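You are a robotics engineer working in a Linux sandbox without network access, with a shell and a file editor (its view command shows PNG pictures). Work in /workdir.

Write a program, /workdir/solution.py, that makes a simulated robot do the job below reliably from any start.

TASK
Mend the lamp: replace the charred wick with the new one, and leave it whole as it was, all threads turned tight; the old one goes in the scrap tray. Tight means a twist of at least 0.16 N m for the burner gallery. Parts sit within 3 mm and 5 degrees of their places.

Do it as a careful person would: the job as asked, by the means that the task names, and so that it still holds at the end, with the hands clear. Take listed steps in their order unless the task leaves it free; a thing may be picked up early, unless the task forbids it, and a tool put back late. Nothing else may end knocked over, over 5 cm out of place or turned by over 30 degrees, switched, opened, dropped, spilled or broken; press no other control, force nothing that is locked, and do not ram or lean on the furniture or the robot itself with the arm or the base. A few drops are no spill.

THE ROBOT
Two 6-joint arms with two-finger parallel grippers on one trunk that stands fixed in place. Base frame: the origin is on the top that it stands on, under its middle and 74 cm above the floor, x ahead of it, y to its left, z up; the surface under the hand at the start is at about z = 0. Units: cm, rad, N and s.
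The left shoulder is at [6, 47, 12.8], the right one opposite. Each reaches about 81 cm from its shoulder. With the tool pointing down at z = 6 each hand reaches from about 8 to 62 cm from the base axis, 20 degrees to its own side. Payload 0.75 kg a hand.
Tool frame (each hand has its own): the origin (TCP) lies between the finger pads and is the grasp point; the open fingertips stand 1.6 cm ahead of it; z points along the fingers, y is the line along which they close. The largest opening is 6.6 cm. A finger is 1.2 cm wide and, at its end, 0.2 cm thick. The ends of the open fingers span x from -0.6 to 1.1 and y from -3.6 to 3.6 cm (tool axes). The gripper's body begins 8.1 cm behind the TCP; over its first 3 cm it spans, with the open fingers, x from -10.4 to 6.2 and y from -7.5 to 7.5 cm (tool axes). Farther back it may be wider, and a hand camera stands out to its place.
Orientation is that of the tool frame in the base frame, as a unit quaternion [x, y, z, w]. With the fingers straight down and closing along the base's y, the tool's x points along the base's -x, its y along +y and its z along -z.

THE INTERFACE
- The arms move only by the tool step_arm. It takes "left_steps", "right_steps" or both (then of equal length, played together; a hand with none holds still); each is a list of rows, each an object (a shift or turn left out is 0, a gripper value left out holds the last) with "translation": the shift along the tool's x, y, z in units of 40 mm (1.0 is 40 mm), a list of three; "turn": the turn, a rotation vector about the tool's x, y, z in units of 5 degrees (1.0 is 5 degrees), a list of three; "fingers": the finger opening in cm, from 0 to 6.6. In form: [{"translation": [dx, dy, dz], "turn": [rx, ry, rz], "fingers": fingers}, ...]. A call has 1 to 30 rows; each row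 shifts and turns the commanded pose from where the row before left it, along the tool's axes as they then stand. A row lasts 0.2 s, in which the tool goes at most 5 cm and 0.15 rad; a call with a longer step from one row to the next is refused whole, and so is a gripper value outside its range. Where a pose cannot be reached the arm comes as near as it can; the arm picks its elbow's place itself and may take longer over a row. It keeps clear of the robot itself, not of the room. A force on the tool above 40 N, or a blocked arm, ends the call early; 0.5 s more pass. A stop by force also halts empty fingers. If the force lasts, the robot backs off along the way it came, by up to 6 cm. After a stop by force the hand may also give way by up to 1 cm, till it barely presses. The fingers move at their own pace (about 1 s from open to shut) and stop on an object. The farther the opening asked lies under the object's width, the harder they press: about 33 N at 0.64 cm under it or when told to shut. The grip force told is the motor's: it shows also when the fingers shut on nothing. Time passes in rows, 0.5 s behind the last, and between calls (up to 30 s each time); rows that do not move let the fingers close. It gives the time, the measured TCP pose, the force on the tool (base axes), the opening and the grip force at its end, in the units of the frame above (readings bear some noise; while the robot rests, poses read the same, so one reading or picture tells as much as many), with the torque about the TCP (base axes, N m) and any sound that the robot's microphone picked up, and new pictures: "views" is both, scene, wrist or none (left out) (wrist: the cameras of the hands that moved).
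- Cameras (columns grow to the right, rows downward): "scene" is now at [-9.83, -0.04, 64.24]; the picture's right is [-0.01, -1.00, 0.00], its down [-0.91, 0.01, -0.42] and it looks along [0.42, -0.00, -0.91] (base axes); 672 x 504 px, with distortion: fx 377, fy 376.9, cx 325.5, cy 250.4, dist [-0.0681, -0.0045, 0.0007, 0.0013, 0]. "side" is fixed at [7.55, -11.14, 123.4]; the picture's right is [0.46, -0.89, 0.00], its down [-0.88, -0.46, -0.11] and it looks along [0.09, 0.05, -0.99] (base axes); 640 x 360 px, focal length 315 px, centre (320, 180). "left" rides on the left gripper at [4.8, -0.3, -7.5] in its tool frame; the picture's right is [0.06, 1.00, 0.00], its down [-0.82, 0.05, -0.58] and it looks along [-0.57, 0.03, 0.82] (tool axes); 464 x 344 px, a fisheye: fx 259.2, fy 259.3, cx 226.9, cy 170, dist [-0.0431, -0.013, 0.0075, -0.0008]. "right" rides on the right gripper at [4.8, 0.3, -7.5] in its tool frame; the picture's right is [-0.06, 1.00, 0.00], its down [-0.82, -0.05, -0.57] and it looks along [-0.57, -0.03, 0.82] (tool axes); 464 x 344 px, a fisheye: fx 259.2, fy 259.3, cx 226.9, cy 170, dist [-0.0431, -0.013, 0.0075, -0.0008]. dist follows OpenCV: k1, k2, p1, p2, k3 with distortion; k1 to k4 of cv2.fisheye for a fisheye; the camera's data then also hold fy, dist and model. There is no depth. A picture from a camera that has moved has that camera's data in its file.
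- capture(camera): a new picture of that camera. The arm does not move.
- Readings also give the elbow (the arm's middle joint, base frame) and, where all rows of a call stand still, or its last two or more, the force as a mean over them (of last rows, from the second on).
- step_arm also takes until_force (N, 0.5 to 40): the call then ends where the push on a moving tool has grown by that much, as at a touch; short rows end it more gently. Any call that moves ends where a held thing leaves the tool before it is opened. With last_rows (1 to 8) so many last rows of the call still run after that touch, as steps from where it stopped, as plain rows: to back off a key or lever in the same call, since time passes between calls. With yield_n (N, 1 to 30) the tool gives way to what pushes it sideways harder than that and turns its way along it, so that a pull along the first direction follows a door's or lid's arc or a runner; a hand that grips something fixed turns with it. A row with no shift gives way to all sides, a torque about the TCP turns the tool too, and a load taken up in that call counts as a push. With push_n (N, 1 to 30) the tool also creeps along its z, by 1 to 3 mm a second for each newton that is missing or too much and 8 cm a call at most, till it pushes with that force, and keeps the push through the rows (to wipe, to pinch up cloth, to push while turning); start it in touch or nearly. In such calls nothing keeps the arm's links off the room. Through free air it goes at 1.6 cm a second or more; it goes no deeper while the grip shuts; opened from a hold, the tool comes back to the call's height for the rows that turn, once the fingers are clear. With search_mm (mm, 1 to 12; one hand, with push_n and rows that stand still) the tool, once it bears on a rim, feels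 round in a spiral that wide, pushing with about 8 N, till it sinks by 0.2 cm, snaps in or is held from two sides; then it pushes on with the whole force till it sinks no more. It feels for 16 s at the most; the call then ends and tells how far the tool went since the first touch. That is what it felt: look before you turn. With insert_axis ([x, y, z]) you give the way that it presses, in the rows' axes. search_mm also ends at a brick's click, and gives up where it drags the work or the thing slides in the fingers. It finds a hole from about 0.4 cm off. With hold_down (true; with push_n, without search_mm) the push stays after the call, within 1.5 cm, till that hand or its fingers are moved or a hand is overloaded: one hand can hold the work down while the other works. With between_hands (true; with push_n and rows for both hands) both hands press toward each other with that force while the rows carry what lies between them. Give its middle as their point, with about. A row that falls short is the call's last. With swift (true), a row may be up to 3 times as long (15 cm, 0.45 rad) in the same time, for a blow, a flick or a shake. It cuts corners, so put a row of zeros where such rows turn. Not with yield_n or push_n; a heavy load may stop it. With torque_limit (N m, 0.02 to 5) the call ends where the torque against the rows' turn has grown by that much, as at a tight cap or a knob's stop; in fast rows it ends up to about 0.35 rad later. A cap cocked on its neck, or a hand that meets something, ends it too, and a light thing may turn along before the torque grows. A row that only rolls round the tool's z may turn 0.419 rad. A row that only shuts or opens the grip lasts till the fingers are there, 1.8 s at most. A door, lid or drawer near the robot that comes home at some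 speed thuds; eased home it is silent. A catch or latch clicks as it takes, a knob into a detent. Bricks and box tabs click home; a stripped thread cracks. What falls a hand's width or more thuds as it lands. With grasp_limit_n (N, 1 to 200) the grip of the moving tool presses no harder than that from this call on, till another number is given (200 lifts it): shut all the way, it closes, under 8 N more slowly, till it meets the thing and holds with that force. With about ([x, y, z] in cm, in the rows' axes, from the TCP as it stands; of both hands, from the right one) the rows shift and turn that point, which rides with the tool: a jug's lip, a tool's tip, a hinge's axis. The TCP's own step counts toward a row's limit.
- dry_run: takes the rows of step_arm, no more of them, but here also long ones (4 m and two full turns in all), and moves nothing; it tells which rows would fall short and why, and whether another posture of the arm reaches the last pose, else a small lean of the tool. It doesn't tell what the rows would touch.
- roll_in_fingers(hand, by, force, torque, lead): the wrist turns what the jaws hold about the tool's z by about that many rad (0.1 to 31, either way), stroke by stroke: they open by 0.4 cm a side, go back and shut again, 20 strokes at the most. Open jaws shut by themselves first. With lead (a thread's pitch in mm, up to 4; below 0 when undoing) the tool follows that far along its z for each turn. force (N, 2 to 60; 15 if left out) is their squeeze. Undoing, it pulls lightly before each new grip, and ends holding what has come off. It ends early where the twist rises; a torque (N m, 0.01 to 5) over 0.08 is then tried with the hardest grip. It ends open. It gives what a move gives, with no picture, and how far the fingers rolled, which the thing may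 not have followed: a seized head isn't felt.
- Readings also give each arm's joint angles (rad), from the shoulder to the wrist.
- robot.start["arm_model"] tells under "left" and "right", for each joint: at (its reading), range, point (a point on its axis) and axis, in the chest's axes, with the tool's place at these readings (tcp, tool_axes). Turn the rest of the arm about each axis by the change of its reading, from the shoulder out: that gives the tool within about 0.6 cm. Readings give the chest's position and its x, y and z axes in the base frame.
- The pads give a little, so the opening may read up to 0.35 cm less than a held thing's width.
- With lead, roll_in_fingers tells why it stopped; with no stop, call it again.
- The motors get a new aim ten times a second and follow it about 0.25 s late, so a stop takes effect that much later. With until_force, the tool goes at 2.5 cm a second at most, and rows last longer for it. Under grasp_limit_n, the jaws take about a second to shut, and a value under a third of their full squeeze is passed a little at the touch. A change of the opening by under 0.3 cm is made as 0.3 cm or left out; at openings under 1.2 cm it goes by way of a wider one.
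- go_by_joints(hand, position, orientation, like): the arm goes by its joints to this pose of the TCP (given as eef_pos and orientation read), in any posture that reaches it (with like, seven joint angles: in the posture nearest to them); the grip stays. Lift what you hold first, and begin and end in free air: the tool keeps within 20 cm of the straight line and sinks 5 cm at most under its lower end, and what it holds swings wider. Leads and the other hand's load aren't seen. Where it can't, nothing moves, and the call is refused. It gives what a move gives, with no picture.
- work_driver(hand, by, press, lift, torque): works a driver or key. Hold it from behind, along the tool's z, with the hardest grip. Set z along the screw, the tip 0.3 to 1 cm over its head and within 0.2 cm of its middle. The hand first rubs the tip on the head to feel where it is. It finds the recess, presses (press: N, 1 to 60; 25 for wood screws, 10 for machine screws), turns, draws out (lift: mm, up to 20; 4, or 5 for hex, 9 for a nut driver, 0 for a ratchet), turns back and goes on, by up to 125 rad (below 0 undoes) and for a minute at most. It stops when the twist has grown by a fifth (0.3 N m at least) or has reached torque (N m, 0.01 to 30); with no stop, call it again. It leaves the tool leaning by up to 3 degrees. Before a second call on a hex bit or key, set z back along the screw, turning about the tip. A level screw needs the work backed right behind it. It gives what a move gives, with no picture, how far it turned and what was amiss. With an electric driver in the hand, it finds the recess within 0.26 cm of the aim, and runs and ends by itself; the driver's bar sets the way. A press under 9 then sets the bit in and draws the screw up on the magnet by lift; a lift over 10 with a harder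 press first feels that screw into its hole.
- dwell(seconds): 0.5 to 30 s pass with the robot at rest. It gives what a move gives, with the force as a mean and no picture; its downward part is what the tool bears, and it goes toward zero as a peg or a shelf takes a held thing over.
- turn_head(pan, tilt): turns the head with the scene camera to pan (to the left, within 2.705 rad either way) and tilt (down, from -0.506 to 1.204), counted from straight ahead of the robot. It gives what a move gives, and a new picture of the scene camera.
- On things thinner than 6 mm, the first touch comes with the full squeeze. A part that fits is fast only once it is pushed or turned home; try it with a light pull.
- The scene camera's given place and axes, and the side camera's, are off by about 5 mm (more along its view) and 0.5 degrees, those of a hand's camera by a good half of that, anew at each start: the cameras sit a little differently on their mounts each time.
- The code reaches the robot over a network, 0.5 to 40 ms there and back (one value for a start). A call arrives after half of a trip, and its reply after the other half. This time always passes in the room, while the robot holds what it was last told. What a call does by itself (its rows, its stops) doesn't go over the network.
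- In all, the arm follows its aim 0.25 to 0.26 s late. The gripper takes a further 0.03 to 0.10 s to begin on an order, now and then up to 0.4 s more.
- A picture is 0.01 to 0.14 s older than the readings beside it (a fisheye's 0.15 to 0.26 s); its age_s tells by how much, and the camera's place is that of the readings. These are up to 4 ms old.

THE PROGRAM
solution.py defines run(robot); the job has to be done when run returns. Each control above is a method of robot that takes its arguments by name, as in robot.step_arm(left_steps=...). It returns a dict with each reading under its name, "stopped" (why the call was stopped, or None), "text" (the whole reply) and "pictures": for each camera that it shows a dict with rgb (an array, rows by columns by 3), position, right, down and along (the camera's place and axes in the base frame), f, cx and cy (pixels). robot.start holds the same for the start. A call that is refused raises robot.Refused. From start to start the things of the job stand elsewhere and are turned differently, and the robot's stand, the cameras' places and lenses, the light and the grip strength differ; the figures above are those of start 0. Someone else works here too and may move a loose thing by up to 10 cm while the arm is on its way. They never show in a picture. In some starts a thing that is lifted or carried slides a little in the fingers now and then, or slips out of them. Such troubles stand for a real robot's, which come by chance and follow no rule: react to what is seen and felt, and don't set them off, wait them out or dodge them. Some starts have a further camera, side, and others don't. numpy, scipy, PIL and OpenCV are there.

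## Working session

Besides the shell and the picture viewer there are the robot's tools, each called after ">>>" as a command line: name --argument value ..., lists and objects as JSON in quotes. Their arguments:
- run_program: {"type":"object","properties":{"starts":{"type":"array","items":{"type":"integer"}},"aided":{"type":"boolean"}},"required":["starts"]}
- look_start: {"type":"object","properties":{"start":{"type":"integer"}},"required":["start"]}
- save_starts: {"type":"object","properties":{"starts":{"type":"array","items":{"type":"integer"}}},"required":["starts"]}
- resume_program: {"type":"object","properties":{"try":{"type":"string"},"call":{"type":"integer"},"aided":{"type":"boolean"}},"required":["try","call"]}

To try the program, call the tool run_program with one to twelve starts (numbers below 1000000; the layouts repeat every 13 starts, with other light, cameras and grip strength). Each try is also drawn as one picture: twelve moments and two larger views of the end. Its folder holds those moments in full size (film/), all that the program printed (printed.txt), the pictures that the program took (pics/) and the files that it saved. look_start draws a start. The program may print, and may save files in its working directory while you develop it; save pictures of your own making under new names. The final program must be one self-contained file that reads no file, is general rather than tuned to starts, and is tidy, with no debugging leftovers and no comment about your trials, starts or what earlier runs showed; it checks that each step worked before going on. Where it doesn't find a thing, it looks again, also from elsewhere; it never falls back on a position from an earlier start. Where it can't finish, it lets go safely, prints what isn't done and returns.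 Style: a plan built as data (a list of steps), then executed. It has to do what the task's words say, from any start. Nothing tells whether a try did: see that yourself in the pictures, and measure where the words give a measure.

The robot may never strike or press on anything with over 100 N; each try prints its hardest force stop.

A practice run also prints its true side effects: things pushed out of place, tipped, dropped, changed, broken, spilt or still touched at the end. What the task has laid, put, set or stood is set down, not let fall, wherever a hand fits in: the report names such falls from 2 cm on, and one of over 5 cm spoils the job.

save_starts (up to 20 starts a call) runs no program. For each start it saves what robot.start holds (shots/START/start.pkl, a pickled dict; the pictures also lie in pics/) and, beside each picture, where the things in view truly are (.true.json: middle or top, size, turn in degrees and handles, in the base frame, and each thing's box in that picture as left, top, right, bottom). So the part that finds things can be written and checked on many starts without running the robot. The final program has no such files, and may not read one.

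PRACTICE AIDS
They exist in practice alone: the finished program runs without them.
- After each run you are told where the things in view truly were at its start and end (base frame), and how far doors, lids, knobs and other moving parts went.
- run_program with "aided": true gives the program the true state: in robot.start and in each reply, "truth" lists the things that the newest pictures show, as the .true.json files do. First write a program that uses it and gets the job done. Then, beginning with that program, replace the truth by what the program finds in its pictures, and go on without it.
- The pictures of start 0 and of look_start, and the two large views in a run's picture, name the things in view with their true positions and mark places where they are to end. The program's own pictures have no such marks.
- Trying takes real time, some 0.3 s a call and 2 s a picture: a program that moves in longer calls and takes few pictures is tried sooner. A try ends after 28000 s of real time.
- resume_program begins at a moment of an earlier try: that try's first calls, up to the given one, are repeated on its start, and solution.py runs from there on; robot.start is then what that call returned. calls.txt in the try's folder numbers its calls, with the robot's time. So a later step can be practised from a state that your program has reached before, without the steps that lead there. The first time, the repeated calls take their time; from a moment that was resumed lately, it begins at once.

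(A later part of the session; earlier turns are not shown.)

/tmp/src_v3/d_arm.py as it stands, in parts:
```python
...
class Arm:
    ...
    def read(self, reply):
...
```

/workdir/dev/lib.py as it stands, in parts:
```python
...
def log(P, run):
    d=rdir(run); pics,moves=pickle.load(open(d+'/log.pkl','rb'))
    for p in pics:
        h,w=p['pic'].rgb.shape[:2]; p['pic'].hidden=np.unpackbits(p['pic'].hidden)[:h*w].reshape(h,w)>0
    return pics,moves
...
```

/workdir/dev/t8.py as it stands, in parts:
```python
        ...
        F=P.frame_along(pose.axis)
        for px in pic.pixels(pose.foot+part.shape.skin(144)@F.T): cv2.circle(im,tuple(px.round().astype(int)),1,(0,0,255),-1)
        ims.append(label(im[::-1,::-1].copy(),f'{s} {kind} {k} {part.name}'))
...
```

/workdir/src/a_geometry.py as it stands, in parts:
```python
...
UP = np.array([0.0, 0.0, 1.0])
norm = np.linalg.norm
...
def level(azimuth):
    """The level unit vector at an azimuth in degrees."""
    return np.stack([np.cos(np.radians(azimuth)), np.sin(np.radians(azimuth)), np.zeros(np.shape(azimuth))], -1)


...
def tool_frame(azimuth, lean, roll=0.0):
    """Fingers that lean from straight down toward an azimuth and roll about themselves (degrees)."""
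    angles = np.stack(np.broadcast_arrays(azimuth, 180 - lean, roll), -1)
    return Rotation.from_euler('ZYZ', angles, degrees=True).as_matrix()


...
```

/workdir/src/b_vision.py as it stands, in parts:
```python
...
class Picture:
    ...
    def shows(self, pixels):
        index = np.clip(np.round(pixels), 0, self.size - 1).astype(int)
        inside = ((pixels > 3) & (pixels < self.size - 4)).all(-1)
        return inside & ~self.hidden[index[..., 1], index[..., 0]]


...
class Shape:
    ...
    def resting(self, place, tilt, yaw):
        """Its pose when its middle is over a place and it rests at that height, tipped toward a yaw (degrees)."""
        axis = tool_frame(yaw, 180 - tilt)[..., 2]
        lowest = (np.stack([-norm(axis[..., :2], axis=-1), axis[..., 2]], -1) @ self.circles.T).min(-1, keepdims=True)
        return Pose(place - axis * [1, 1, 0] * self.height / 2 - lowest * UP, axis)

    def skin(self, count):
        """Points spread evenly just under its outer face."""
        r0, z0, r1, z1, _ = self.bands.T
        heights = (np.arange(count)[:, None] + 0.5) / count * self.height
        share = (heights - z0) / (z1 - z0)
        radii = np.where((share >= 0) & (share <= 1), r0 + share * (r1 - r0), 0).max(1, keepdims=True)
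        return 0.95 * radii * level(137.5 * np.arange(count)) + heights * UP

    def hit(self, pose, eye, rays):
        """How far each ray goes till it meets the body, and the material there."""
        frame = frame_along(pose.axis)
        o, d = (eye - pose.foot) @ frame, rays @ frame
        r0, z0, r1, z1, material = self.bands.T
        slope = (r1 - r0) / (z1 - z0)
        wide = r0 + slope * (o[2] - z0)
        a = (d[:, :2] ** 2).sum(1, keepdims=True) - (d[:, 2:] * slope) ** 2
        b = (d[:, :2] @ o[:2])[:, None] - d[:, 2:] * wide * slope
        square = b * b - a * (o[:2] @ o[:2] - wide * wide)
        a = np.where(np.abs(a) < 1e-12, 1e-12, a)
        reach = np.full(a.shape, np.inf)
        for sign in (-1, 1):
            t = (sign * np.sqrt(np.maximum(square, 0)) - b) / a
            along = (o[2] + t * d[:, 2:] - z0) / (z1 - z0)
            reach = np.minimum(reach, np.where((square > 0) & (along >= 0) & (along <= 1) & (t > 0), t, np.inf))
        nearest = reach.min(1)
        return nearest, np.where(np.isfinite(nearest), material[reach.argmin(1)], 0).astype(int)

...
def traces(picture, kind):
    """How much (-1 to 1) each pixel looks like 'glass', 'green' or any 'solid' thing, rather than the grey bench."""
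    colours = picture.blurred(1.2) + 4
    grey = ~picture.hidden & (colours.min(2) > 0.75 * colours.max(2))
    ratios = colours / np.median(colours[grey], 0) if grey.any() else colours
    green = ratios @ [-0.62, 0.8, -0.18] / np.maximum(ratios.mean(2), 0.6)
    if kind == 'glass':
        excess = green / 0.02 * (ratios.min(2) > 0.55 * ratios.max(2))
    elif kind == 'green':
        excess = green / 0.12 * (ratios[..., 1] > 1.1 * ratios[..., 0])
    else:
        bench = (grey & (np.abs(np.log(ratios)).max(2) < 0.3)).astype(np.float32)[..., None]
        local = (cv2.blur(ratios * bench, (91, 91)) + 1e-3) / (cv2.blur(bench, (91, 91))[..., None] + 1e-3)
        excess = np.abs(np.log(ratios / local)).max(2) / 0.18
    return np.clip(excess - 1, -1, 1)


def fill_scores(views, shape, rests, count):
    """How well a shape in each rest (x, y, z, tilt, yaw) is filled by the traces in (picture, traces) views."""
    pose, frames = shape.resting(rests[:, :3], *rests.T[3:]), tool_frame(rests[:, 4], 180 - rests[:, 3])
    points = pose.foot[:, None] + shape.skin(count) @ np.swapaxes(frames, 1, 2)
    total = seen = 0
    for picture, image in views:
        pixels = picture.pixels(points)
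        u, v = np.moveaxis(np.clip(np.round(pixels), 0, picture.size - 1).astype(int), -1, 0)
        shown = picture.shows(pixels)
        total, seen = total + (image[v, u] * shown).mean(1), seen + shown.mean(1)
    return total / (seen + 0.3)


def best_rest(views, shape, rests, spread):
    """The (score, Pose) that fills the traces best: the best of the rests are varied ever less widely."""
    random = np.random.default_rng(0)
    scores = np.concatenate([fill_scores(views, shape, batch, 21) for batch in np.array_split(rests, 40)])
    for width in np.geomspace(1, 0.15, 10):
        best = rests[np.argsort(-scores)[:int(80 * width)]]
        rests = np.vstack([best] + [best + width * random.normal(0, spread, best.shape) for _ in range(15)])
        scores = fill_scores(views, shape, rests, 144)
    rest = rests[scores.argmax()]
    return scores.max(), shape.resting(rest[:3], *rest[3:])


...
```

View /workdir/view/a.png

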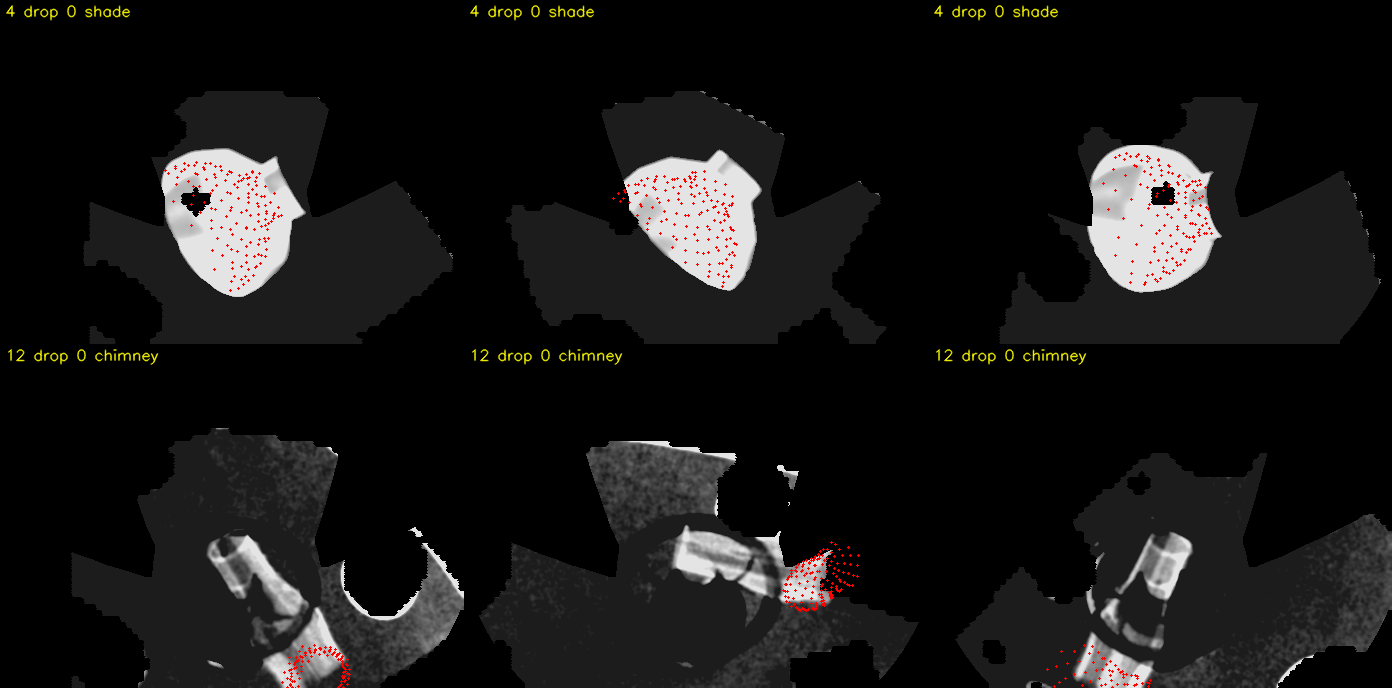

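```bash
cd /workdir; python - <<'E'
s=open('src/b_vision.py').read()
a=s.index("    def skin(self, count):"); b=s.index("    def hit(self, pose, eye, rays):")
s=s[:a]+'''    def skin(self, count):
        """Points spread evenly over its outside, the ends closed, and their normals."""
        heights = np.linspace(0.01, self.height - 0.01, 60)
        r0, z0, r1, z1, _ = self.bands.T
        share = (heights[:, None] - z0) / (z1 - z0)
        radii = np.where((share >= 0) & (share <= 1), r0 + share * (r1 - r0), 0).max(1)
        profile = np.c_[np.r_[0, radii, 0], np.r_[0, heights, self.height]]
        profile = np.linspace(profile[:-1], profile[1:], 20, axis=1, endpoint=False).reshape(-1, 2)
        steps = np.diff(profile, axis=0)
        areas = np.cumsum(norm(steps, axis=1) * profile[1:, 0])
        index = np.searchsorted(areas, (np.arange(count) + 0.5) / count * areas[-1])
        out, (r, z), (dr, dz) = level(137.5 * np.arange(count)), profile[index].T[..., None], steps[index].T[..., None]
        return r * out + z * UP, (dz * out - dr * UP) / np.hypot(dr, dz)

'''+s[b:]
a=s.index("def fill_scores("); b=s.index("def best_rest(")
s=s[:a]+'''def fill_scores(views, shape, rests, count):
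    """The traces that a shape covers in the (picture, traces) views, in each rest (x, y, z, tilt, yaw)."""
    pose, frames = shape.resting(rests[:, :3], *rests.T[3:]), tool_frame(rests[:, 4], 180 - rests[:, 3])
    points, normals = (vectors @ np.swapaxes(frames, 1, 2) for vectors in shape.skin(count))
    points, total = points + pose.foot[:, None], 0
    for picture, image in views:
        pixels, rays = picture.pixels(points), points - picture.place
        u, v = np.moveaxis(np.clip(np.round(pixels), 0, picture.size - 1).astype(int), -1, 0)
        facing = np.abs((rays * normals).sum(-1)) / norm(rays, axis=-1)
        total += 2 * (image[v, u] * picture.shows(pixels) * facing).mean(1)
    return total / len(views)


'''+s[b:]
s=s.replace("fill_scores(views, shape, batch, 21)","fill_scores(views, shape, batch, 55)").replace("fill_scores(views, shape, rests, 144)","fill_scores(views, shape, rests, 377)")
a=s.index("    if kind == 'glass':"); b=s.index("def fill_scores(")
s=s[:a]+'''    if kind == 'glass':
        pale = ratios.min(2) / ratios.max(2)
        return np.where(pale < 0.4, -1, np.clip(green / 0.02 - 1, np.where(pale < 0.85, 0, -1), 1) * (pale > 0.55))
    if kind == 'green':
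        return np.clip(green / 0.1 * (ratios[..., 1] > 1.1 * ratios[..., 0]) - 1, -1, 1)
    bench = (grey & (np.abs(np.log(ratios)).max(2) < 0.3)).astype(np.float32)[..., None]
    local = (cv2.blur(ratios * bench, (91, 91)) + 1e-3) / (cv2.blur(bench, (91, 91))[..., None] + 1e-3)
    return np.clip(np.abs(np.log(ratios / local)).max(2) / 0.18 - 1, -1, 1)


'''+s[b:]
open('src/b_vision.py','w').write(s)
E
cd dev; sed -i 's/part.shape.skin(144)@F.T/part.shape.skin(144)[0]@F.T/' t8.py; timeout 560 python t8.py chimney,shade drop,close 12,2
```

```text
2 drop 0 chimney lamp score 0.01 err [-0.15 -0.69 11.02] tilt 5 true 0 z 6.8 away 1 2s
2 drop 3 chimney  score 0.26 err [-0.24 -0.34 -0.09] tilt 0 true 0 z 6.8 away 1 2s
2 close 0 chimney  score 0.26 err [-0.36 -0.13 -0.46] tilt 0 true 0 z 6.8 away 0 2s
3 drop 0 chimney lamp score -0.00 err [ 7.95 16.54 14.83] tilt 18 true 96 z 2.8 away 11 2s
3 drop 3 chimney  score 0.28 err [ 0.5  -0.32 -0.21] tilt 96 true 96 z 2.8 away 11 2s
3 close 0 chimney  score 0.33 err [ 0.5  -0.15 -0.32] tilt 96 true 96 z 2.8 away 0 2s
4 drop 0 shade lamp score 1.13 err [-0.8   6.11 -8.83] tilt 142 true 56 z 21.1 away 3 2s
6 drop 0 shade lamp score -0.00 err [-57.09  -3.24  17.35] tilt 107 true 0 z 4.1 away 29 2s
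6 drop 3 shade  score 0.00 err [-40.46   8.12   0.05] tilt 0 true 0 z 4.1 away 29 2s
8 drop 0 chimney lamp score 0.02 err [-1.72 11.29 18.17] tilt 29 true 96 z 2.8 away 16 2s
8 drop 3 chimney  score 0.11 err [-0.12 -0.02 -0.14] tilt 96 true 96 z 2.8 away 16 2s
8 close 0 chimney  score 0.13 err [-0.1  -0.16 -0.31] tilt 96 true 96 z 2.8 away 0 2s
9 drop 0 chimney lamp score -0.01 err [20.81  4.69 16.88] tilt 36 true 96 z 2.8 away 13 2s
9 drop 3 chimney  score 0.22 err [-0.28  0.13 -0.19] tilt 96 true 96 z 2.8 away 13 2s
9 close 0 chimney  score 0.44 err [-0.38  0.19 -0.56] tilt 96 true 96 z 2.8 away 0 2s
12 drop 0 chimney lamp score 0.14 err [ 0.49 -0.27 -0.67] tilt 92 true 84 z 17.1 away 2 2s
13 drop 0 chimney lamp score 0.21 err [-0.15 -0.24 -0.28] tilt 81 true 83 z 17.1 away 2 3s
```

View /workdir/view/a.png

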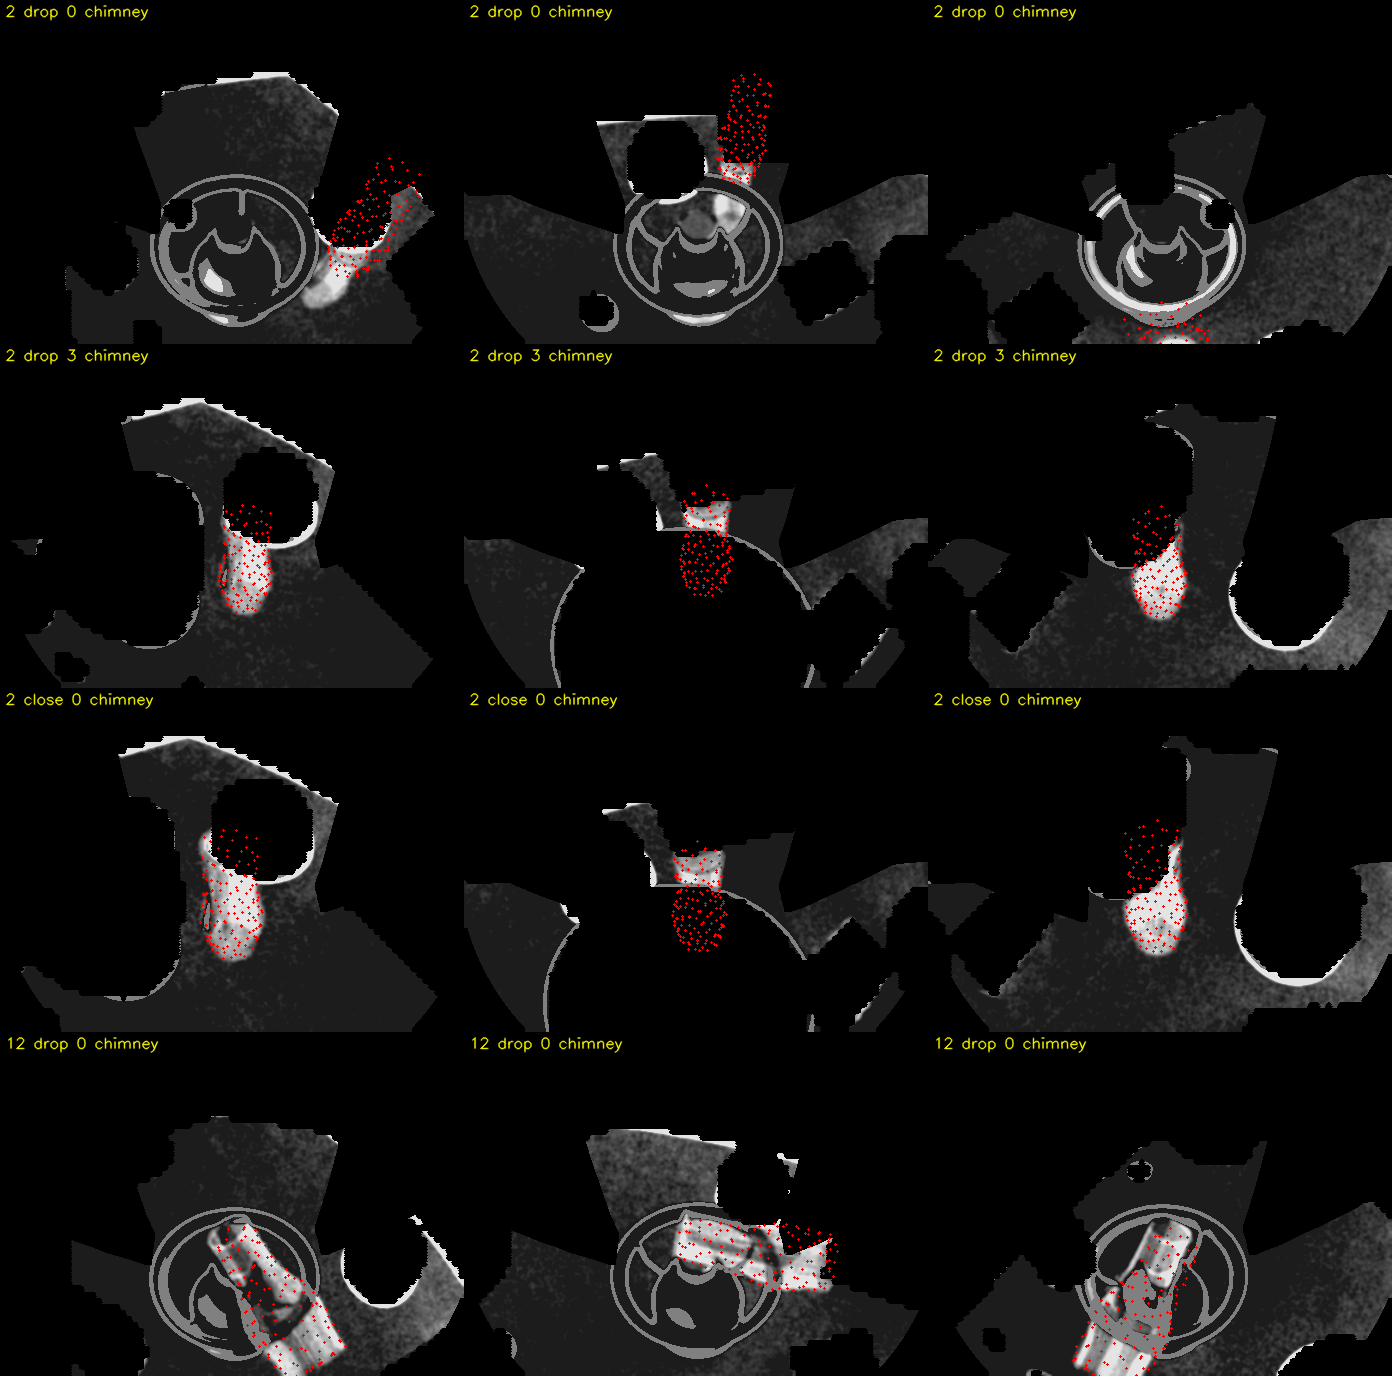

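```bash
cd /workdir; wc -l src/*.py; cat src/a_geometry.py; cat src/b_vision.py
```

```text
  121 src/a_geometry.py
  394 src/b_vision.py
   60 src/c_things.py
  271 src/d_arm.py
  133 src/e_room.py
  672 src/f_job.py
 1651 total
import copy
from dataclasses import dataclass

import cv2
import numpy as np
from scipy.sparse import csr_matrix
from scipy.sparse.csgraph import dijkstra
from scipy.spatial import ConvexHull
from scipy.spatial.distance import cdist
from scipy.spatial.transform import Rotation

UP = np.array([0.0, 0.0, 1.0])
norm = np.linalg.norm


class Trouble(Exception):
    """A step did not work."""


# ---------------------------------------------------------------- geometry

def turn_by(vector):
    return Rotation.from_rotvec(vector).as_matrix()


def turn_of(matrix):
    return Rotation.from_matrix(matrix).as_rotvec()


def turn_onto(a, b):
    """The least rotation that takes the unit vector a to b."""
    c = np.cross(a, b)
    return turn_by(c * np.arctan2(norm(c), a @ b) / max(norm(c), 1e-12))


def degrees_between(a, b):
    return np.degrees(np.arctan2(norm(np.cross(a, b)), a @ b))


def level(azimuth):
    """The level unit vector at an azimuth in degrees."""
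    return np.stack([np.cos(np.radians(azimuth)), np.sin(np.radians(azimuth)), np.zeros(np.shape(azimuth))], -1)


def flat(point):
    return np.array([point[0], point[1], 0.0])


def tool_frame(azimuth, lean, roll=0.0):
    """Fingers that lean from straight down toward an azimuth and roll about themselves (degrees)."""
    angles = np.stack(np.broadcast_arrays(azimuth, 180 - lean, roll), -1)
    return Rotation.from_euler('ZYZ', angles, degrees=True).as_matrix()


def frame_along(axis):
    x = np.cross([0, 1, 0] if abs(axis[1]) < 0.9 else [1, 0, 0], axis)
    x /= norm(x)
    return np.c_[x, np.cross(axis, x), axis]


def combinations(*choices):
    """An array with a row for each way to take one value from each of the choices."""
    return np.stack(np.meshgrid(*choices, indexing='ij'), -1).reshape(-1, len(choices))


def disc_points(centre, radius, step):
    """A level grid of points round a centre."""
    ticks = np.arange(-(radius // step), radius // step + 1) * step
    grid = combinations(ticks, ticks, [0.0])
    return centre + grid[norm(grid, axis=1) <= radius + 1e-6]


def depth_in(sides, points):
    """How far points lie inside a convex figure, given as ConvexHull gives its sides; negative outside."""
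    size = sides.shape[1] - 1
    return -(points[..., :size] @ sides[:, :size].T + sides[:, size]).max(-1)


def least_squares(residuals, x, robust, rounds, scale):
    """Gauss-Newton; outliers among the first `robust` residuals count less."""
    for _ in range(rounds):
        r = residuals(x)
        jac = np.stack([(residuals(x + 1e-5 * e) - r) * 1e5 for e in np.eye(len(x))], 1)
        weight = np.ones(len(r))
        weight[:robust] = 1 / (1 + (r[:robust] / scale) ** 2)
        x = x - np.linalg.solve((jac.T * weight) @ jac + 1e-6 * np.eye(len(x)), (jac.T * weight) @ r)
    return x


@dataclass
class Pose:
    """Where a round thing is: the middle of its foot, and its axis."""
    foot: np.ndarray
    axis: np.ndarray

    def at(self, height):
        return self.foot + height * self.axis

    def tilt(self):
        return degrees_between(self.axis, UP)

    def moved(self, shift):
        return Pose(self.foot + shift, self.axis)

    def upright(self, height):
        """The upright pose that shares with this one the point at a height on its axis."""
        return Pose(self.at(height) - height * UP, UP)

    def tipped(self, turn, height):
        """This pose, turned about the point at a height on its axis."""
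        axis = turn_by(turn) @ self.axis
        return Pose(self.at(height) - height * axis, axis)

    def out_of(self, origin, frame):
        """This pose, given in a frame, in the frame's parent."""
        return Pose(origin + frame @ self.foot, frame @ self.axis)

    def into(self, origin, frame):
        return Pose(frame.T @ (self.foot - origin), frame.T @ self.axis)


# ---------------------------------------------------------------- cameras and outlines

class Picture:
    """A picture with its camera's place and lens."""

    def __init__(self, data):
        self.rgb = data['rgb']
        self.place = np.array(data['position'], float)
        self.frame = Rotation.from_matrix(np.array([data['right'], data['down'], data['along']]).T).as_matrix()
        self.focal = np.array([data['f'], data.get('fy', data['f'])])
        self.centre = np.array([data['cx'], data['cy']])
        self.fisheye = data.get('model') == 'fisheye'
        self.dist = np.array(data.get('dist', [0] * 5), float)
        self.size = np.array(self.rgb.shape[1::-1])
        self.hidden = np.zeros(self.rgb.shape[:2], bool)

    def seen_from(self, place, frame):
        other = copy.copy(self)
        other.place, other.frame = place, frame
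        return other

    def masked(self, mask):
        other = copy.copy(self)
        other.hidden = self.hidden | (cv2.resize(mask.astype(np.uint8), self.rgb.shape[1::-1]) > 0)
        return other

    def blurred(self, sigma):
        return cv2.GaussianBlur(self.rgb.astype(np.float32), (0, 0), sigma)

    def _radial(self, square):
        k = self.dist
        if self.fisheye:
            return 1 + square * (k[0] + square * (k[1] + square * (k[2] + square * k[3])))
        return 1 + square * (k[0] + square * (k[1] + square * k[4]))

    def _distort(self, local):
        if self.fisheye:
            r = np.maximum(np.hypot(local[..., 0], local[..., 1]), 1e-9)
            angle = np.arctan2(r, local[..., 2])
            return local[..., :2] * (angle * self._radial(np.minimum(angle, 1.5) ** 2) / r)[..., None]
        x, y = np.moveaxis(local[..., :2] / np.maximum(local[..., 2:], 1e-3), -1, 0)
        square = x * x + y * y
        gain, (p1, p2) = self._radial(np.minimum(square, 2.5)), self.dist[2:4]
        return np.stack([x * gain + 2 * p1 * x * y + p2 * (square + 2 * x * x),
                         y * gain + 2 * p2 * x * y + p1 * (square + 2 * y * y)], -1)

    def pixels(self, points):
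        return self._distort((points - self.place) @ self.frame) * self.focal + self.centre

    def rays(self, pixels):
        bent = (np.asarray(pixels, float) - self.centre) / self.focal
        if self.fisheye:
            angle = r = np.maximum(norm(bent, axis=-1, keepdims=True), 1e-9)
            for _ in range(10):
                angle = r / self._radial(angle ** 2)
            local = np.concatenate([bent * np.sin(angle) / r, np.cos(angle)], -1)
        else:
            local = np.concatenate([bent, np.ones_like(bent[..., :1])], -1)
            for _ in range(10):
                local[..., :2] += bent - self._distort(local)
        return local / norm(local, axis=-1, keepdims=True) @ self.frame.T

    def on_level(self, pixels, height):
        rays = self.rays(pixels)
        return self.place + rays * (height - self.place[2]) / np.minimum(rays[..., 2:], -1e-3)

    def shows(self, pixels):
        index = np.clip(np.round(pixels), 0, self.size - 1).astype(int)
        inside = ((pixels > 3) & (pixels < self.size - 4)).all(-1)
        return inside & ~self.hidden[index[..., 1], index[..., 0]]


# An edge between two materials is sought in the difference of their tints (R, G, B).
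# Edges of 'vague' surfaces are not used; those of mirroring ones may have either sign.
TINTS = {'plain': (0, 0, 0), 'vague': (0, 0, 0), 'mirror': (0, 0, 0), 'bevel': (0, 0, 0),
         'brass': (1, 0, -1), 'gilt': (1.5, 0.5, -0.5), 'green': (-1, 1, 0), 'blue': (-1.3, -0.3, 0.7),
         'white': (0.5, 0.5, 0.5), 'dark': (-0.5, -0.5, -0.5)}
MATERIALS = list(TINTS)
TINT = np.array(list(TINTS.values()), float)
VAGUE = MATERIALS.index('vague')
MIRRORING = [MATERIALS.index('mirror'), MATERIALS.index('bevel')]
GREY = np.full(3, 3 ** -0.5)


class Shape:
    """A turned body. A profile lists (radius, height) corners; a material holds from its corner on."""

    def __init__(self, *profiles):
        self.profiles = profiles
        bands, material = [], 'plain'
        for profile in profiles:
            for a, b in zip(profile, profile[1:]):
                material = a[2] if len(a) > 2 else material
                bands.append((*a[:2], b[0], b[1] + 1e-3 * (abs(b[1] - a[1]) < 1e-3), MATERIALS.index(material)))
        self.bands = np.array(bands)
        self.circles = np.unique([c[:2] for profile in profiles for c in profile if c[0] > 0], axis=0)
        self.radius, self.height = self.circles.max(0)

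    def carrying(self, other, height):
        raised = [[(c[0], c[1] + height, *c[2:]) for c in profile] for profile in other.profiles]
        return Shape(*self.profiles, *raised)

    def resting(self, place, tilt, yaw):
        """Its pose when its middle is over a place and it rests at that height, tipped toward a yaw (degrees)."""
        axis = tool_frame(yaw, 180 - tilt)[..., 2]
        lowest = (np.stack([-norm(axis[..., :2], axis=-1), axis[..., 2]], -1) @ self.circles.T).min(-1, keepdims=True)
        return Pose(place - axis * [1, 1, 0] * self.height / 2 - lowest * UP, axis)

    def skin(self, count):
        """Points spread evenly over its outside, the ends closed, and their normals."""
        heights = np.linspace(0.01, self.height - 0.01, 60)
        r0, z0, r1, z1, _ = self.bands.T
        share = (heights[:, None] - z0) / (z1 - z0)
        radii = np.where((share >= 0) & (share <= 1), r0 + share * (r1 - r0), 0).max(1)
        profile = np.c_[np.r_[0, radii, 0], np.r_[0, heights, self.height]]
        profile = np.linspace(profile[:-1], profile[1:], 20, axis=1, endpoint=False).reshape(-1, 2)
        steps = np.diff(profile, axis=0)
        areas = np.cumsum(norm(steps, axis=1) * profile[1:, 0])
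        index = np.searchsorted(areas, (np.arange(count) + 0.5) / count * areas[-1])
        out, (r, z), (dr, dz) = level(137.5 * np.arange(count)), profile[index].T[..., None], steps[index].T[..., None]
        return r * out + z * UP, (dz * out - dr * UP) / np.hypot(dr, dz)

    def hit(self, pose, eye, rays):
        """How far each ray goes till it meets the body, and the material there."""
        frame = frame_along(pose.axis)
        o, d = (eye - pose.foot) @ frame, rays @ frame
        r0, z0, r1, z1, material = self.bands.T
        slope = (r1 - r0) / (z1 - z0)
        wide = r0 + slope * (o[2] - z0)
        a = (d[:, :2] ** 2).sum(1, keepdims=True) - (d[:, 2:] * slope) ** 2
        b = (d[:, :2] @ o[:2])[:, None] - d[:, 2:] * wide * slope
        square = b * b - a * (o[:2] @ o[:2] - wide * wide)
        a = np.where(np.abs(a) < 1e-12, 1e-12, a)
        reach = np.full(a.shape, np.inf)
        for sign in (-1, 1):
            t = (sign * np.sqrt(np.maximum(square, 0)) - b) / a
            along = (o[2] + t * d[:, 2:] - z0) / (z1 - z0)
            reach = np.minimum(reach, np.where((square > 0) & (along >= 0) & (along <= 1) & (t > 0), t, np.inf))
        nearest = reach.min(1)
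        return nearest, np.where(np.isfinite(nearest), material[reach.argmin(1)], 0).astype(int)

    def curves(self, eye, spacing):
        """Points and tangents on the circles and silhouettes, `spacing` rad apart as seen from the eye."""
        points, tangents = [], []
        for r, z in self.circles:
            count = int(np.clip(2 * np.pi * r / norm(eye - z * UP) / spacing, 16, 200))
            a = np.arange(count) * 2 * np.pi / count
            points.append(np.c_[r * np.cos(a), r * np.sin(a), np.full(count, z)])
            tangents.append(np.c_[-np.sin(a), np.cos(a), np.zeros(count)])
        for r0, z0, r1, z1, _ in self.bands:
            cosine = (r0 + (r1 - r0) / (z1 - z0) * (eye[2] - z0)) / max(norm(eye[:2]), 1e-6)
            for sign in (-1, 1) if abs(cosine) < 1 else ():
                out = level(np.degrees(np.arctan2(eye[1], eye[0]) + sign * np.arccos(cosine)))
                start, run = r0 * out + z0 * UP, (r1 - r0) * out + (z1 - z0) * UP
                count = int(norm(np.cross(run, start - eye)) / norm(start - eye) ** 2 / spacing + 0.5)
                points.append(start + (np.arange(count)[:, None] + 0.5) / max(count, 1) * run)
                tangents.append(np.tile(run / norm(run), (count, 1)))
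        return np.vstack(points), np.vstack(tangents)


@dataclass
class Edges:
    """Points of an outline: in space, in the picture, their normals there, and what the edge looks like."""
    points: np.ndarray
    pixels: np.ndarray
    normals: np.ndarray
    tints: np.ndarray
    either_sign: np.ndarray

    def only(self, keep):
        return Edges(*(values[keep] for values in vars(self).values()))


def normals_of(picture, points, tangents):
    along = picture.pixels(points + 0.01 * tangents) - picture.pixels(points)
    return along[..., ::-1] * [1, -1] / np.maximum(norm(along, axis=-1, keepdims=True), 1e-12)


def outline(picture, shape, pose, others=(), gap=4.0):
    """The edges that a shape turns to the camera; `others` are the (shape, pose) round it."""
    frame, eye = frame_along(pose.axis), picture.place
    points, tangents = shape.curves((eye - pose.foot) @ frame, gap / picture.focal[0])
    points, tangents = points @ frame.T + pose.foot, tangents @ frame.T
    reach = norm(points - eye, axis=1)
    open_to_view = shape.hit(pose, eye, (points - eye) / reach[:, None])[0] > reach - 0.15
    points, tangents, reach = points[open_to_view], tangents[open_to_view], reach[open_to_view]
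    pixels, normals = picture.pixels(points), normals_of(picture, points, tangents)
    sides, covered = [], np.zeros(len(points), bool)
    for shift in (-0.4, 0.4):
        rays = picture.rays(np.clip(pixels + shift * normals, -100, picture.size + 100))
        depth, material = shape.hit(pose, eye, rays)
        for other, other_pose in others:
            other_depth, other_material = other.hit(other_pose, eye, rays)
            covered |= other_depth < reach - 0.1
            material, depth = np.where(other_depth < depth, other_material, material), np.minimum(depth, other_depth)
        sides.append(material)
    tints = TINT[sides[1]] - TINT[sides[0]]
    either_sign = np.isin(sides, MIRRORING).any(0) & (norm(tints, axis=1) < 1.2)
    tints[either_sign] = GREY
    usable = (sides[0] != sides[1]) & (np.array(sides) != VAGUE).all(0) & (norm(tints, axis=1) > 0.1) & ~covered
    tints /= np.maximum(norm(tints, axis=1, keepdims=True), 1e-9)
    return Edges(points, pixels, normals, tints, either_sign).only(usable)


def sample(image, pixels):
    pixels = pixels.astype(np.float32)
    return cv2.remap(image, pixels[..., 0], pixels[..., 1], cv2.INTER_CUBIC, borderMode=cv2.BORDER_REPLICATE)


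def seek_edges(image, edges, reach, floor=2.0):
    """For each point, the pixel of the best edge within reach along its normal, and its strength (0: none)."""
    shifts = np.arange(-reach - 1, reach + 1.01, 0.5)
    line = edges.pixels[:, None] + shifts[:, None] * edges.normals[:, None]
    aside = edges.normals[:, None, ::-1] * [1, -1]
    values = np.einsum('nsc,nc->ns', sum(sample(image, line + k * aside) for k in (-1.2, 0, 1.2)) / 3, edges.tints)
    slope = values[:, 2:] - values[:, :-2]
    slope[edges.either_sign] = np.abs(slope[edges.either_sign])
    before, here, after, shifts = slope[:, :-2], slope[:, 1:-1], slope[:, 2:], shifts[2:-2]
    peaks = (here >= before) & (here > after) & (here > floor)
    merit = peaks * np.sqrt(np.abs(here)) * np.exp(-(shifts / reach) ** 2)
    best = np.arange(len(merit)), merit.argmax(1)
    a, b, c, found = before[best], here[best], after[best], peaks[best]
    shift = np.where(found, shifts[best[1]] + 0.25 * (a - c) / np.minimum(a - 2 * b + c, -1e-6), 0)
    return edges.pixels + shift[:, None] * edges.normals, b * found


@dataclass
class Sighting(Pose):
    """A fitted pose, with how many of the outline's points met an edge, and their share."""
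    count: int = 0
    share: float = 0.0


def fit_shape(picture, shape, pose, others=(), reach=8, shift=2.0, tilt=5.0):
    """Pull the outline onto the picture's edges; shift (cm) and tilt (degrees) tell how sure the pose is."""
    image, middle = picture.blurred(0.6), 0.7 * shape.height
    first, trust = pose, np.r_[np.ones(3) / np.square(shift), np.ones(2) / np.radians(tilt) ** 2]
    for reach in [r for r in (12, 8, 6, 4, 3) if r <= reach] + [2, 2]:
        edges = outline(picture, shape, pose, others)
        edges = edges.only(picture.shows(edges.pixels))
        if len(edges.points) < 8:
            return Sighting(first.foot, first.axis)
        targets, strength = seek_edges(image, edges, reach)
        arms = edges.points - pose.at(middle)
        for round_ in range(4):
            points, across = arms + pose.at(middle), frame_along(pose.axis)[:, :2]
            pixels = picture.pixels(points)
            miss = ((targets - pixels) * edges.normals).sum(1)
            pull = np.stack([((picture.pixels(points + 1e-3 * e) - pixels) * edges.normals).sum(1) * 1e3
                             for e in np.eye(3)], 1)
            jac = np.c_[pull, np.cross(arms, pull) @ across]
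            weight = np.minimum(strength / 8, 1) / (1 + (miss / max(0.5, reach / (2 + round_))) ** 2) ** 2
            back = np.r_[first.at(middle) - pose.at(middle), np.cross(pose.axis, first.axis) @ across]
            move = np.linalg.solve((jac.T * weight) @ jac + np.diag(trust), (jac.T * weight) @ miss + trust * back)
            turn = turn_by(across @ move[3:])
            arms, axis = arms @ turn.T, turn @ pose.axis
            pose = Pose(pose.at(middle) + move[:3] - middle * axis, axis)
    met = (strength > 0) & (np.abs(miss) < 1)
    return Sighting(pose.foot, pose.axis, int(met.sum()), float(met.mean()))


def match_scores(picture, slopes, edges, shifts):
    """How well an outline meets the picture's slopes when it is moved by each of the shifts."""
    pixels = picture.pixels(edges.points + shifts[:, None])
    u, v = np.moveaxis(np.clip(np.round(pixels), 0, picture.size - 1).astype(int), -1, 0)
    slope = np.einsum('snck,nc->snk', slopes[v, u], edges.tints.astype(np.float32))
    across = (slope * edges.normals).sum(-1)
    along = np.abs((slope * edges.normals[:, ::-1] * [1, -1]).sum(-1))
    across = np.where(edges.either_sign, np.abs(across), across) - 0.7 * along
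    shown = picture.shows(pixels)
    return (np.clip(across / 6, -1 / 3, 1) * shown).sum(1) / (shown.sum(1) + 1) ** 0.7


def search_shape(picture, shape, guesses, radius, others=()):
    """Slide a shape on its level within a radius of each guessed pose; the poses where it matches, best first."""
    cell = norm(guesses[0].at(shape.height) - picture.place) / picture.focal[0]
    blur = float(np.clip(shape.radius / cell / 16, 0.8, 2.5))
    step, patch, found = 1.3 * blur * cell, max(2.0, 45 * cell), []
    slopes = np.stack([cv2.Sobel(picture.blurred(blur), cv2.CV_32F, *way) for way in ((1, 0), (0, 1))], -1) * blur / 8
    for guess in guesses:
        near = []
        for centre in disc_points(guess.foot, radius + 0.7 * patch, 1.4 * patch):
            edges = outline(picture, shape, Pose(centre, guess.axis), others, gap=3 * blur)
            shifts = disc_points(np.zeros(3), patch, step)
            shifts = shifts[norm(centre + shifts - guess.foot, axis=1) <= radius]
            if len(shifts) and len(edges.points) >= 8 and picture.shows(edges.pixels).any():
                scores = match_scores(picture, slopes, edges, shifts)
                near.append((scores.max(), Pose(centre + shifts[scores.argmax()], guess.axis)))
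        found += [(score, pose) for score, pose in near
                  if not any(more > score and norm(pose.foot - other.foot) < 0.7 * shape.radius for more, other in near)]
    return [pose for _, pose in sorted(found, key=lambda item: -item[0])]


def sight(picture, shape, guesses, radius, others=(), shift=0.3, tilt=5.0):
    """The best fit of a shape within a radius of the guessed poses; then it is tried nearer and farther."""
    def best_of(poses, reach):
        fits = [fit_shape(picture, shape, pose, others, reach, shift, tilt) for pose in poses]
        return max(fits, key=lambda fit: fit.share * fit.count ** 0.3, default=Sighting(guesses[0].foot, UP))

    away = guesses[0].at(shape.height) - picture.place
    best = best_of(search_shape(picture, shape, guesses, radius, others)[:min(len(guesses) * (3 if radius > 2.5 else 1), 40)],
                   int(np.clip(shape.radius * picture.focal[0] / norm(away) / 6, 3, 12)))
    ray = best.at(shape.height) - picture.place
    return best_of([best.moved(depth * shift * ray / norm(ray)) for depth in (0, -0.6, 0.6, -1.2, 1.2, -1.8, 1.8)], 2)


def traces(picture, kind):
    """How much (-1 to 1) each pixel looks like 'glass', 'green' or any 'solid' thing, rather than the grey bench."""
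    colours = picture.blurred(1.2) + 4
    grey = ~picture.hidden & (colours.min(2) > 0.75 * colours.max(2))
    ratios = colours / np.median(colours[grey], 0) if grey.any() else colours
    green = ratios @ [-0.62, 0.8, -0.18] / np.maximum(ratios.mean(2), 0.6)
    if kind == 'glass':
        pale = ratios.min(2) / ratios.max(2)
        return np.where(pale < 0.4, -1, np.clip(green / 0.02 - 1, np.where(pale < 0.85, 0, -1), 1) * (pale > 0.55))
    if kind == 'green':
        return np.clip(green / 0.1 * (ratios[..., 1] > 1.1 * ratios[..., 0]) - 1, -1, 1)
    bench = (grey & (np.abs(np.log(ratios)).max(2) < 0.3)).astype(np.float32)[..., None]
    local = (cv2.blur(ratios * bench, (91, 91)) + 1e-3) / (cv2.blur(bench, (91, 91))[..., None] + 1e-3)
    return np.clip(np.abs(np.log(ratios / local)).max(2) / 0.18 - 1, -1, 1)


def fill_scores(views, shape, rests, count):
    """The traces that a shape covers in the (picture, traces) views, in each rest (x, y, z, tilt, yaw)."""
    pose, frames = shape.resting(rests[:, :3], *rests.T[3:]), tool_frame(rests[:, 4], 180 - rests[:, 3])
    points, normals = (vectors @ np.swapaxes(frames, 1, 2) for vectors in shape.skin(count))
    points, total = points + pose.foot[:, None], 0
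    for picture, image in views:
        pixels, rays = picture.pixels(points), points - picture.place
        u, v = np.moveaxis(np.clip(np.round(pixels), 0, picture.size - 1).astype(int), -1, 0)
        facing = np.abs((rays * normals).sum(-1)) / norm(rays, axis=-1)
        total += 2 * (image[v, u] * picture.shows(pixels) * facing).mean(1)
    return total / len(views)


def best_rest(views, shape, rests, spread):
    """The (score, Pose) that fills the traces best: the best of the rests are varied ever less widely."""
    random = np.random.default_rng(0)
    scores = np.concatenate([fill_scores(views, shape, batch, 55) for batch in np.array_split(rests, 40)])
    for width in np.geomspace(1, 0.15, 10):
        best = rests[np.argsort(-scores)[:int(80 * width)]]
        rests = np.vstack([best] + [best + width * random.normal(0, spread, best.shape) for _ in range(15)])
        scores = fill_scores(views, shape, rests, 377)
    rest = rests[scores.argmax()]
    return scores.max(), shape.resting(rest[:3], *rest[3:])


def top_view(picture, centre, half, height, cell):
    """The picture laid on a level: colours (rows along x), where they are valid, and the places of the cells."""
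    ticks = np.arange(-half, half + cell / 2, cell)
    places = flat(centre) + np.stack(np.meshgrid(ticks, ticks, [height], indexing='ij'), -1)[:, :, 0]
    pixels = picture.pixels(places)
    return np.maximum(sample(picture.blurred(0.6), pixels), 0), picture.shows(pixels), places


def find_pattern(picture, patches, centre, radius, height, yaws, cell, bench):
    """Correlate a flat pattern of (x0, x1, y0, y1, brightness) patches with the picture: (score, place, yaw)."""
    half = max(np.hypot(max(map(abs, p[:2])), max(map(abs, p[2:4]))) for p in patches) // cell * cell
    colours, valid, places = top_view(picture, centre, radius + half, height, cell)
    valid = valid.astype(np.float32)
    light = np.log(colours.min(2) + 20) * valid
    near = (norm(places - centre, axis=2) <= radius) & (depth_in(bench, places) > 4)
    x, y = np.meshgrid(*[np.arange(-half, half + cell / 2, cell)] * 2, indexing='ij')
    best = (0.0, centre, 0.0)
    for yaw in yaws:
        c, s = level(yaw)[:2]
        u, v = c * x + s * y, c * y - s * x
        pattern, mask = np.zeros(x.shape, np.float32), np.zeros(x.shape, np.float32)
        for x0, x1, y0, y1, brightness in patches:
            inside = (u > x0) & (u < x1) & (v > y0) & (v < y1)
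            pattern[inside], mask[inside] = brightness, 1
        n, p, pp, i, ii, ip = (cv2.filter2D(image, -1, kernel, borderType=cv2.BORDER_CONSTANT) for image, kernel in (
            (valid, mask), (valid, pattern), (valid, pattern ** 2), (light, mask), (light ** 2, mask), (light, pattern)))
        n = np.maximum(n, 1)
        spread = (np.abs(pp - p * p / n) + 0.1 * mask.sum() * pattern[mask > 0].var()) * (np.abs(ii - i * i / n) + 0.01 * n)
        scores = (ip - i * p / n) / np.sqrt(spread) * np.sqrt(n / mask.sum()) * near
        if scores.max() > best[0]:
            best = (scores.max(), flat(places.reshape(-1, 3)[scores.argmax()]), yaw)
    return best


def find_bench(picture, centre):
    """The sides of the bench top: the hull of what has the colour that prevails round the centre."""
    colours, valid, places = top_view(picture, centre, 70, 0.0, 1.0)
    total = colours.sum(2) + 1
    hue, near = colours / total[..., None], valid & (norm(places - centre, axis=2) < 25)
    alike = (norm(hue - np.median(hue[near], 0), axis=2) < 0.03) & (np.abs(np.log(total / np.median(total[near]))) < 0.5)
    alike = cv2.morphologyEx((alike & valid).astype(np.uint8), cv2.MORPH_OPEN, np.ones((3, 3), np.uint8))
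    labels = cv2.connectedComponents(alike)[1]
    sizes = np.bincount(labels[near], minlength=labels.max() + 1)
    sizes[0] = 0
    return ConvexHull(places[sizes[labels] > 0.1 * sizes.max()][:, :2]).equations
```

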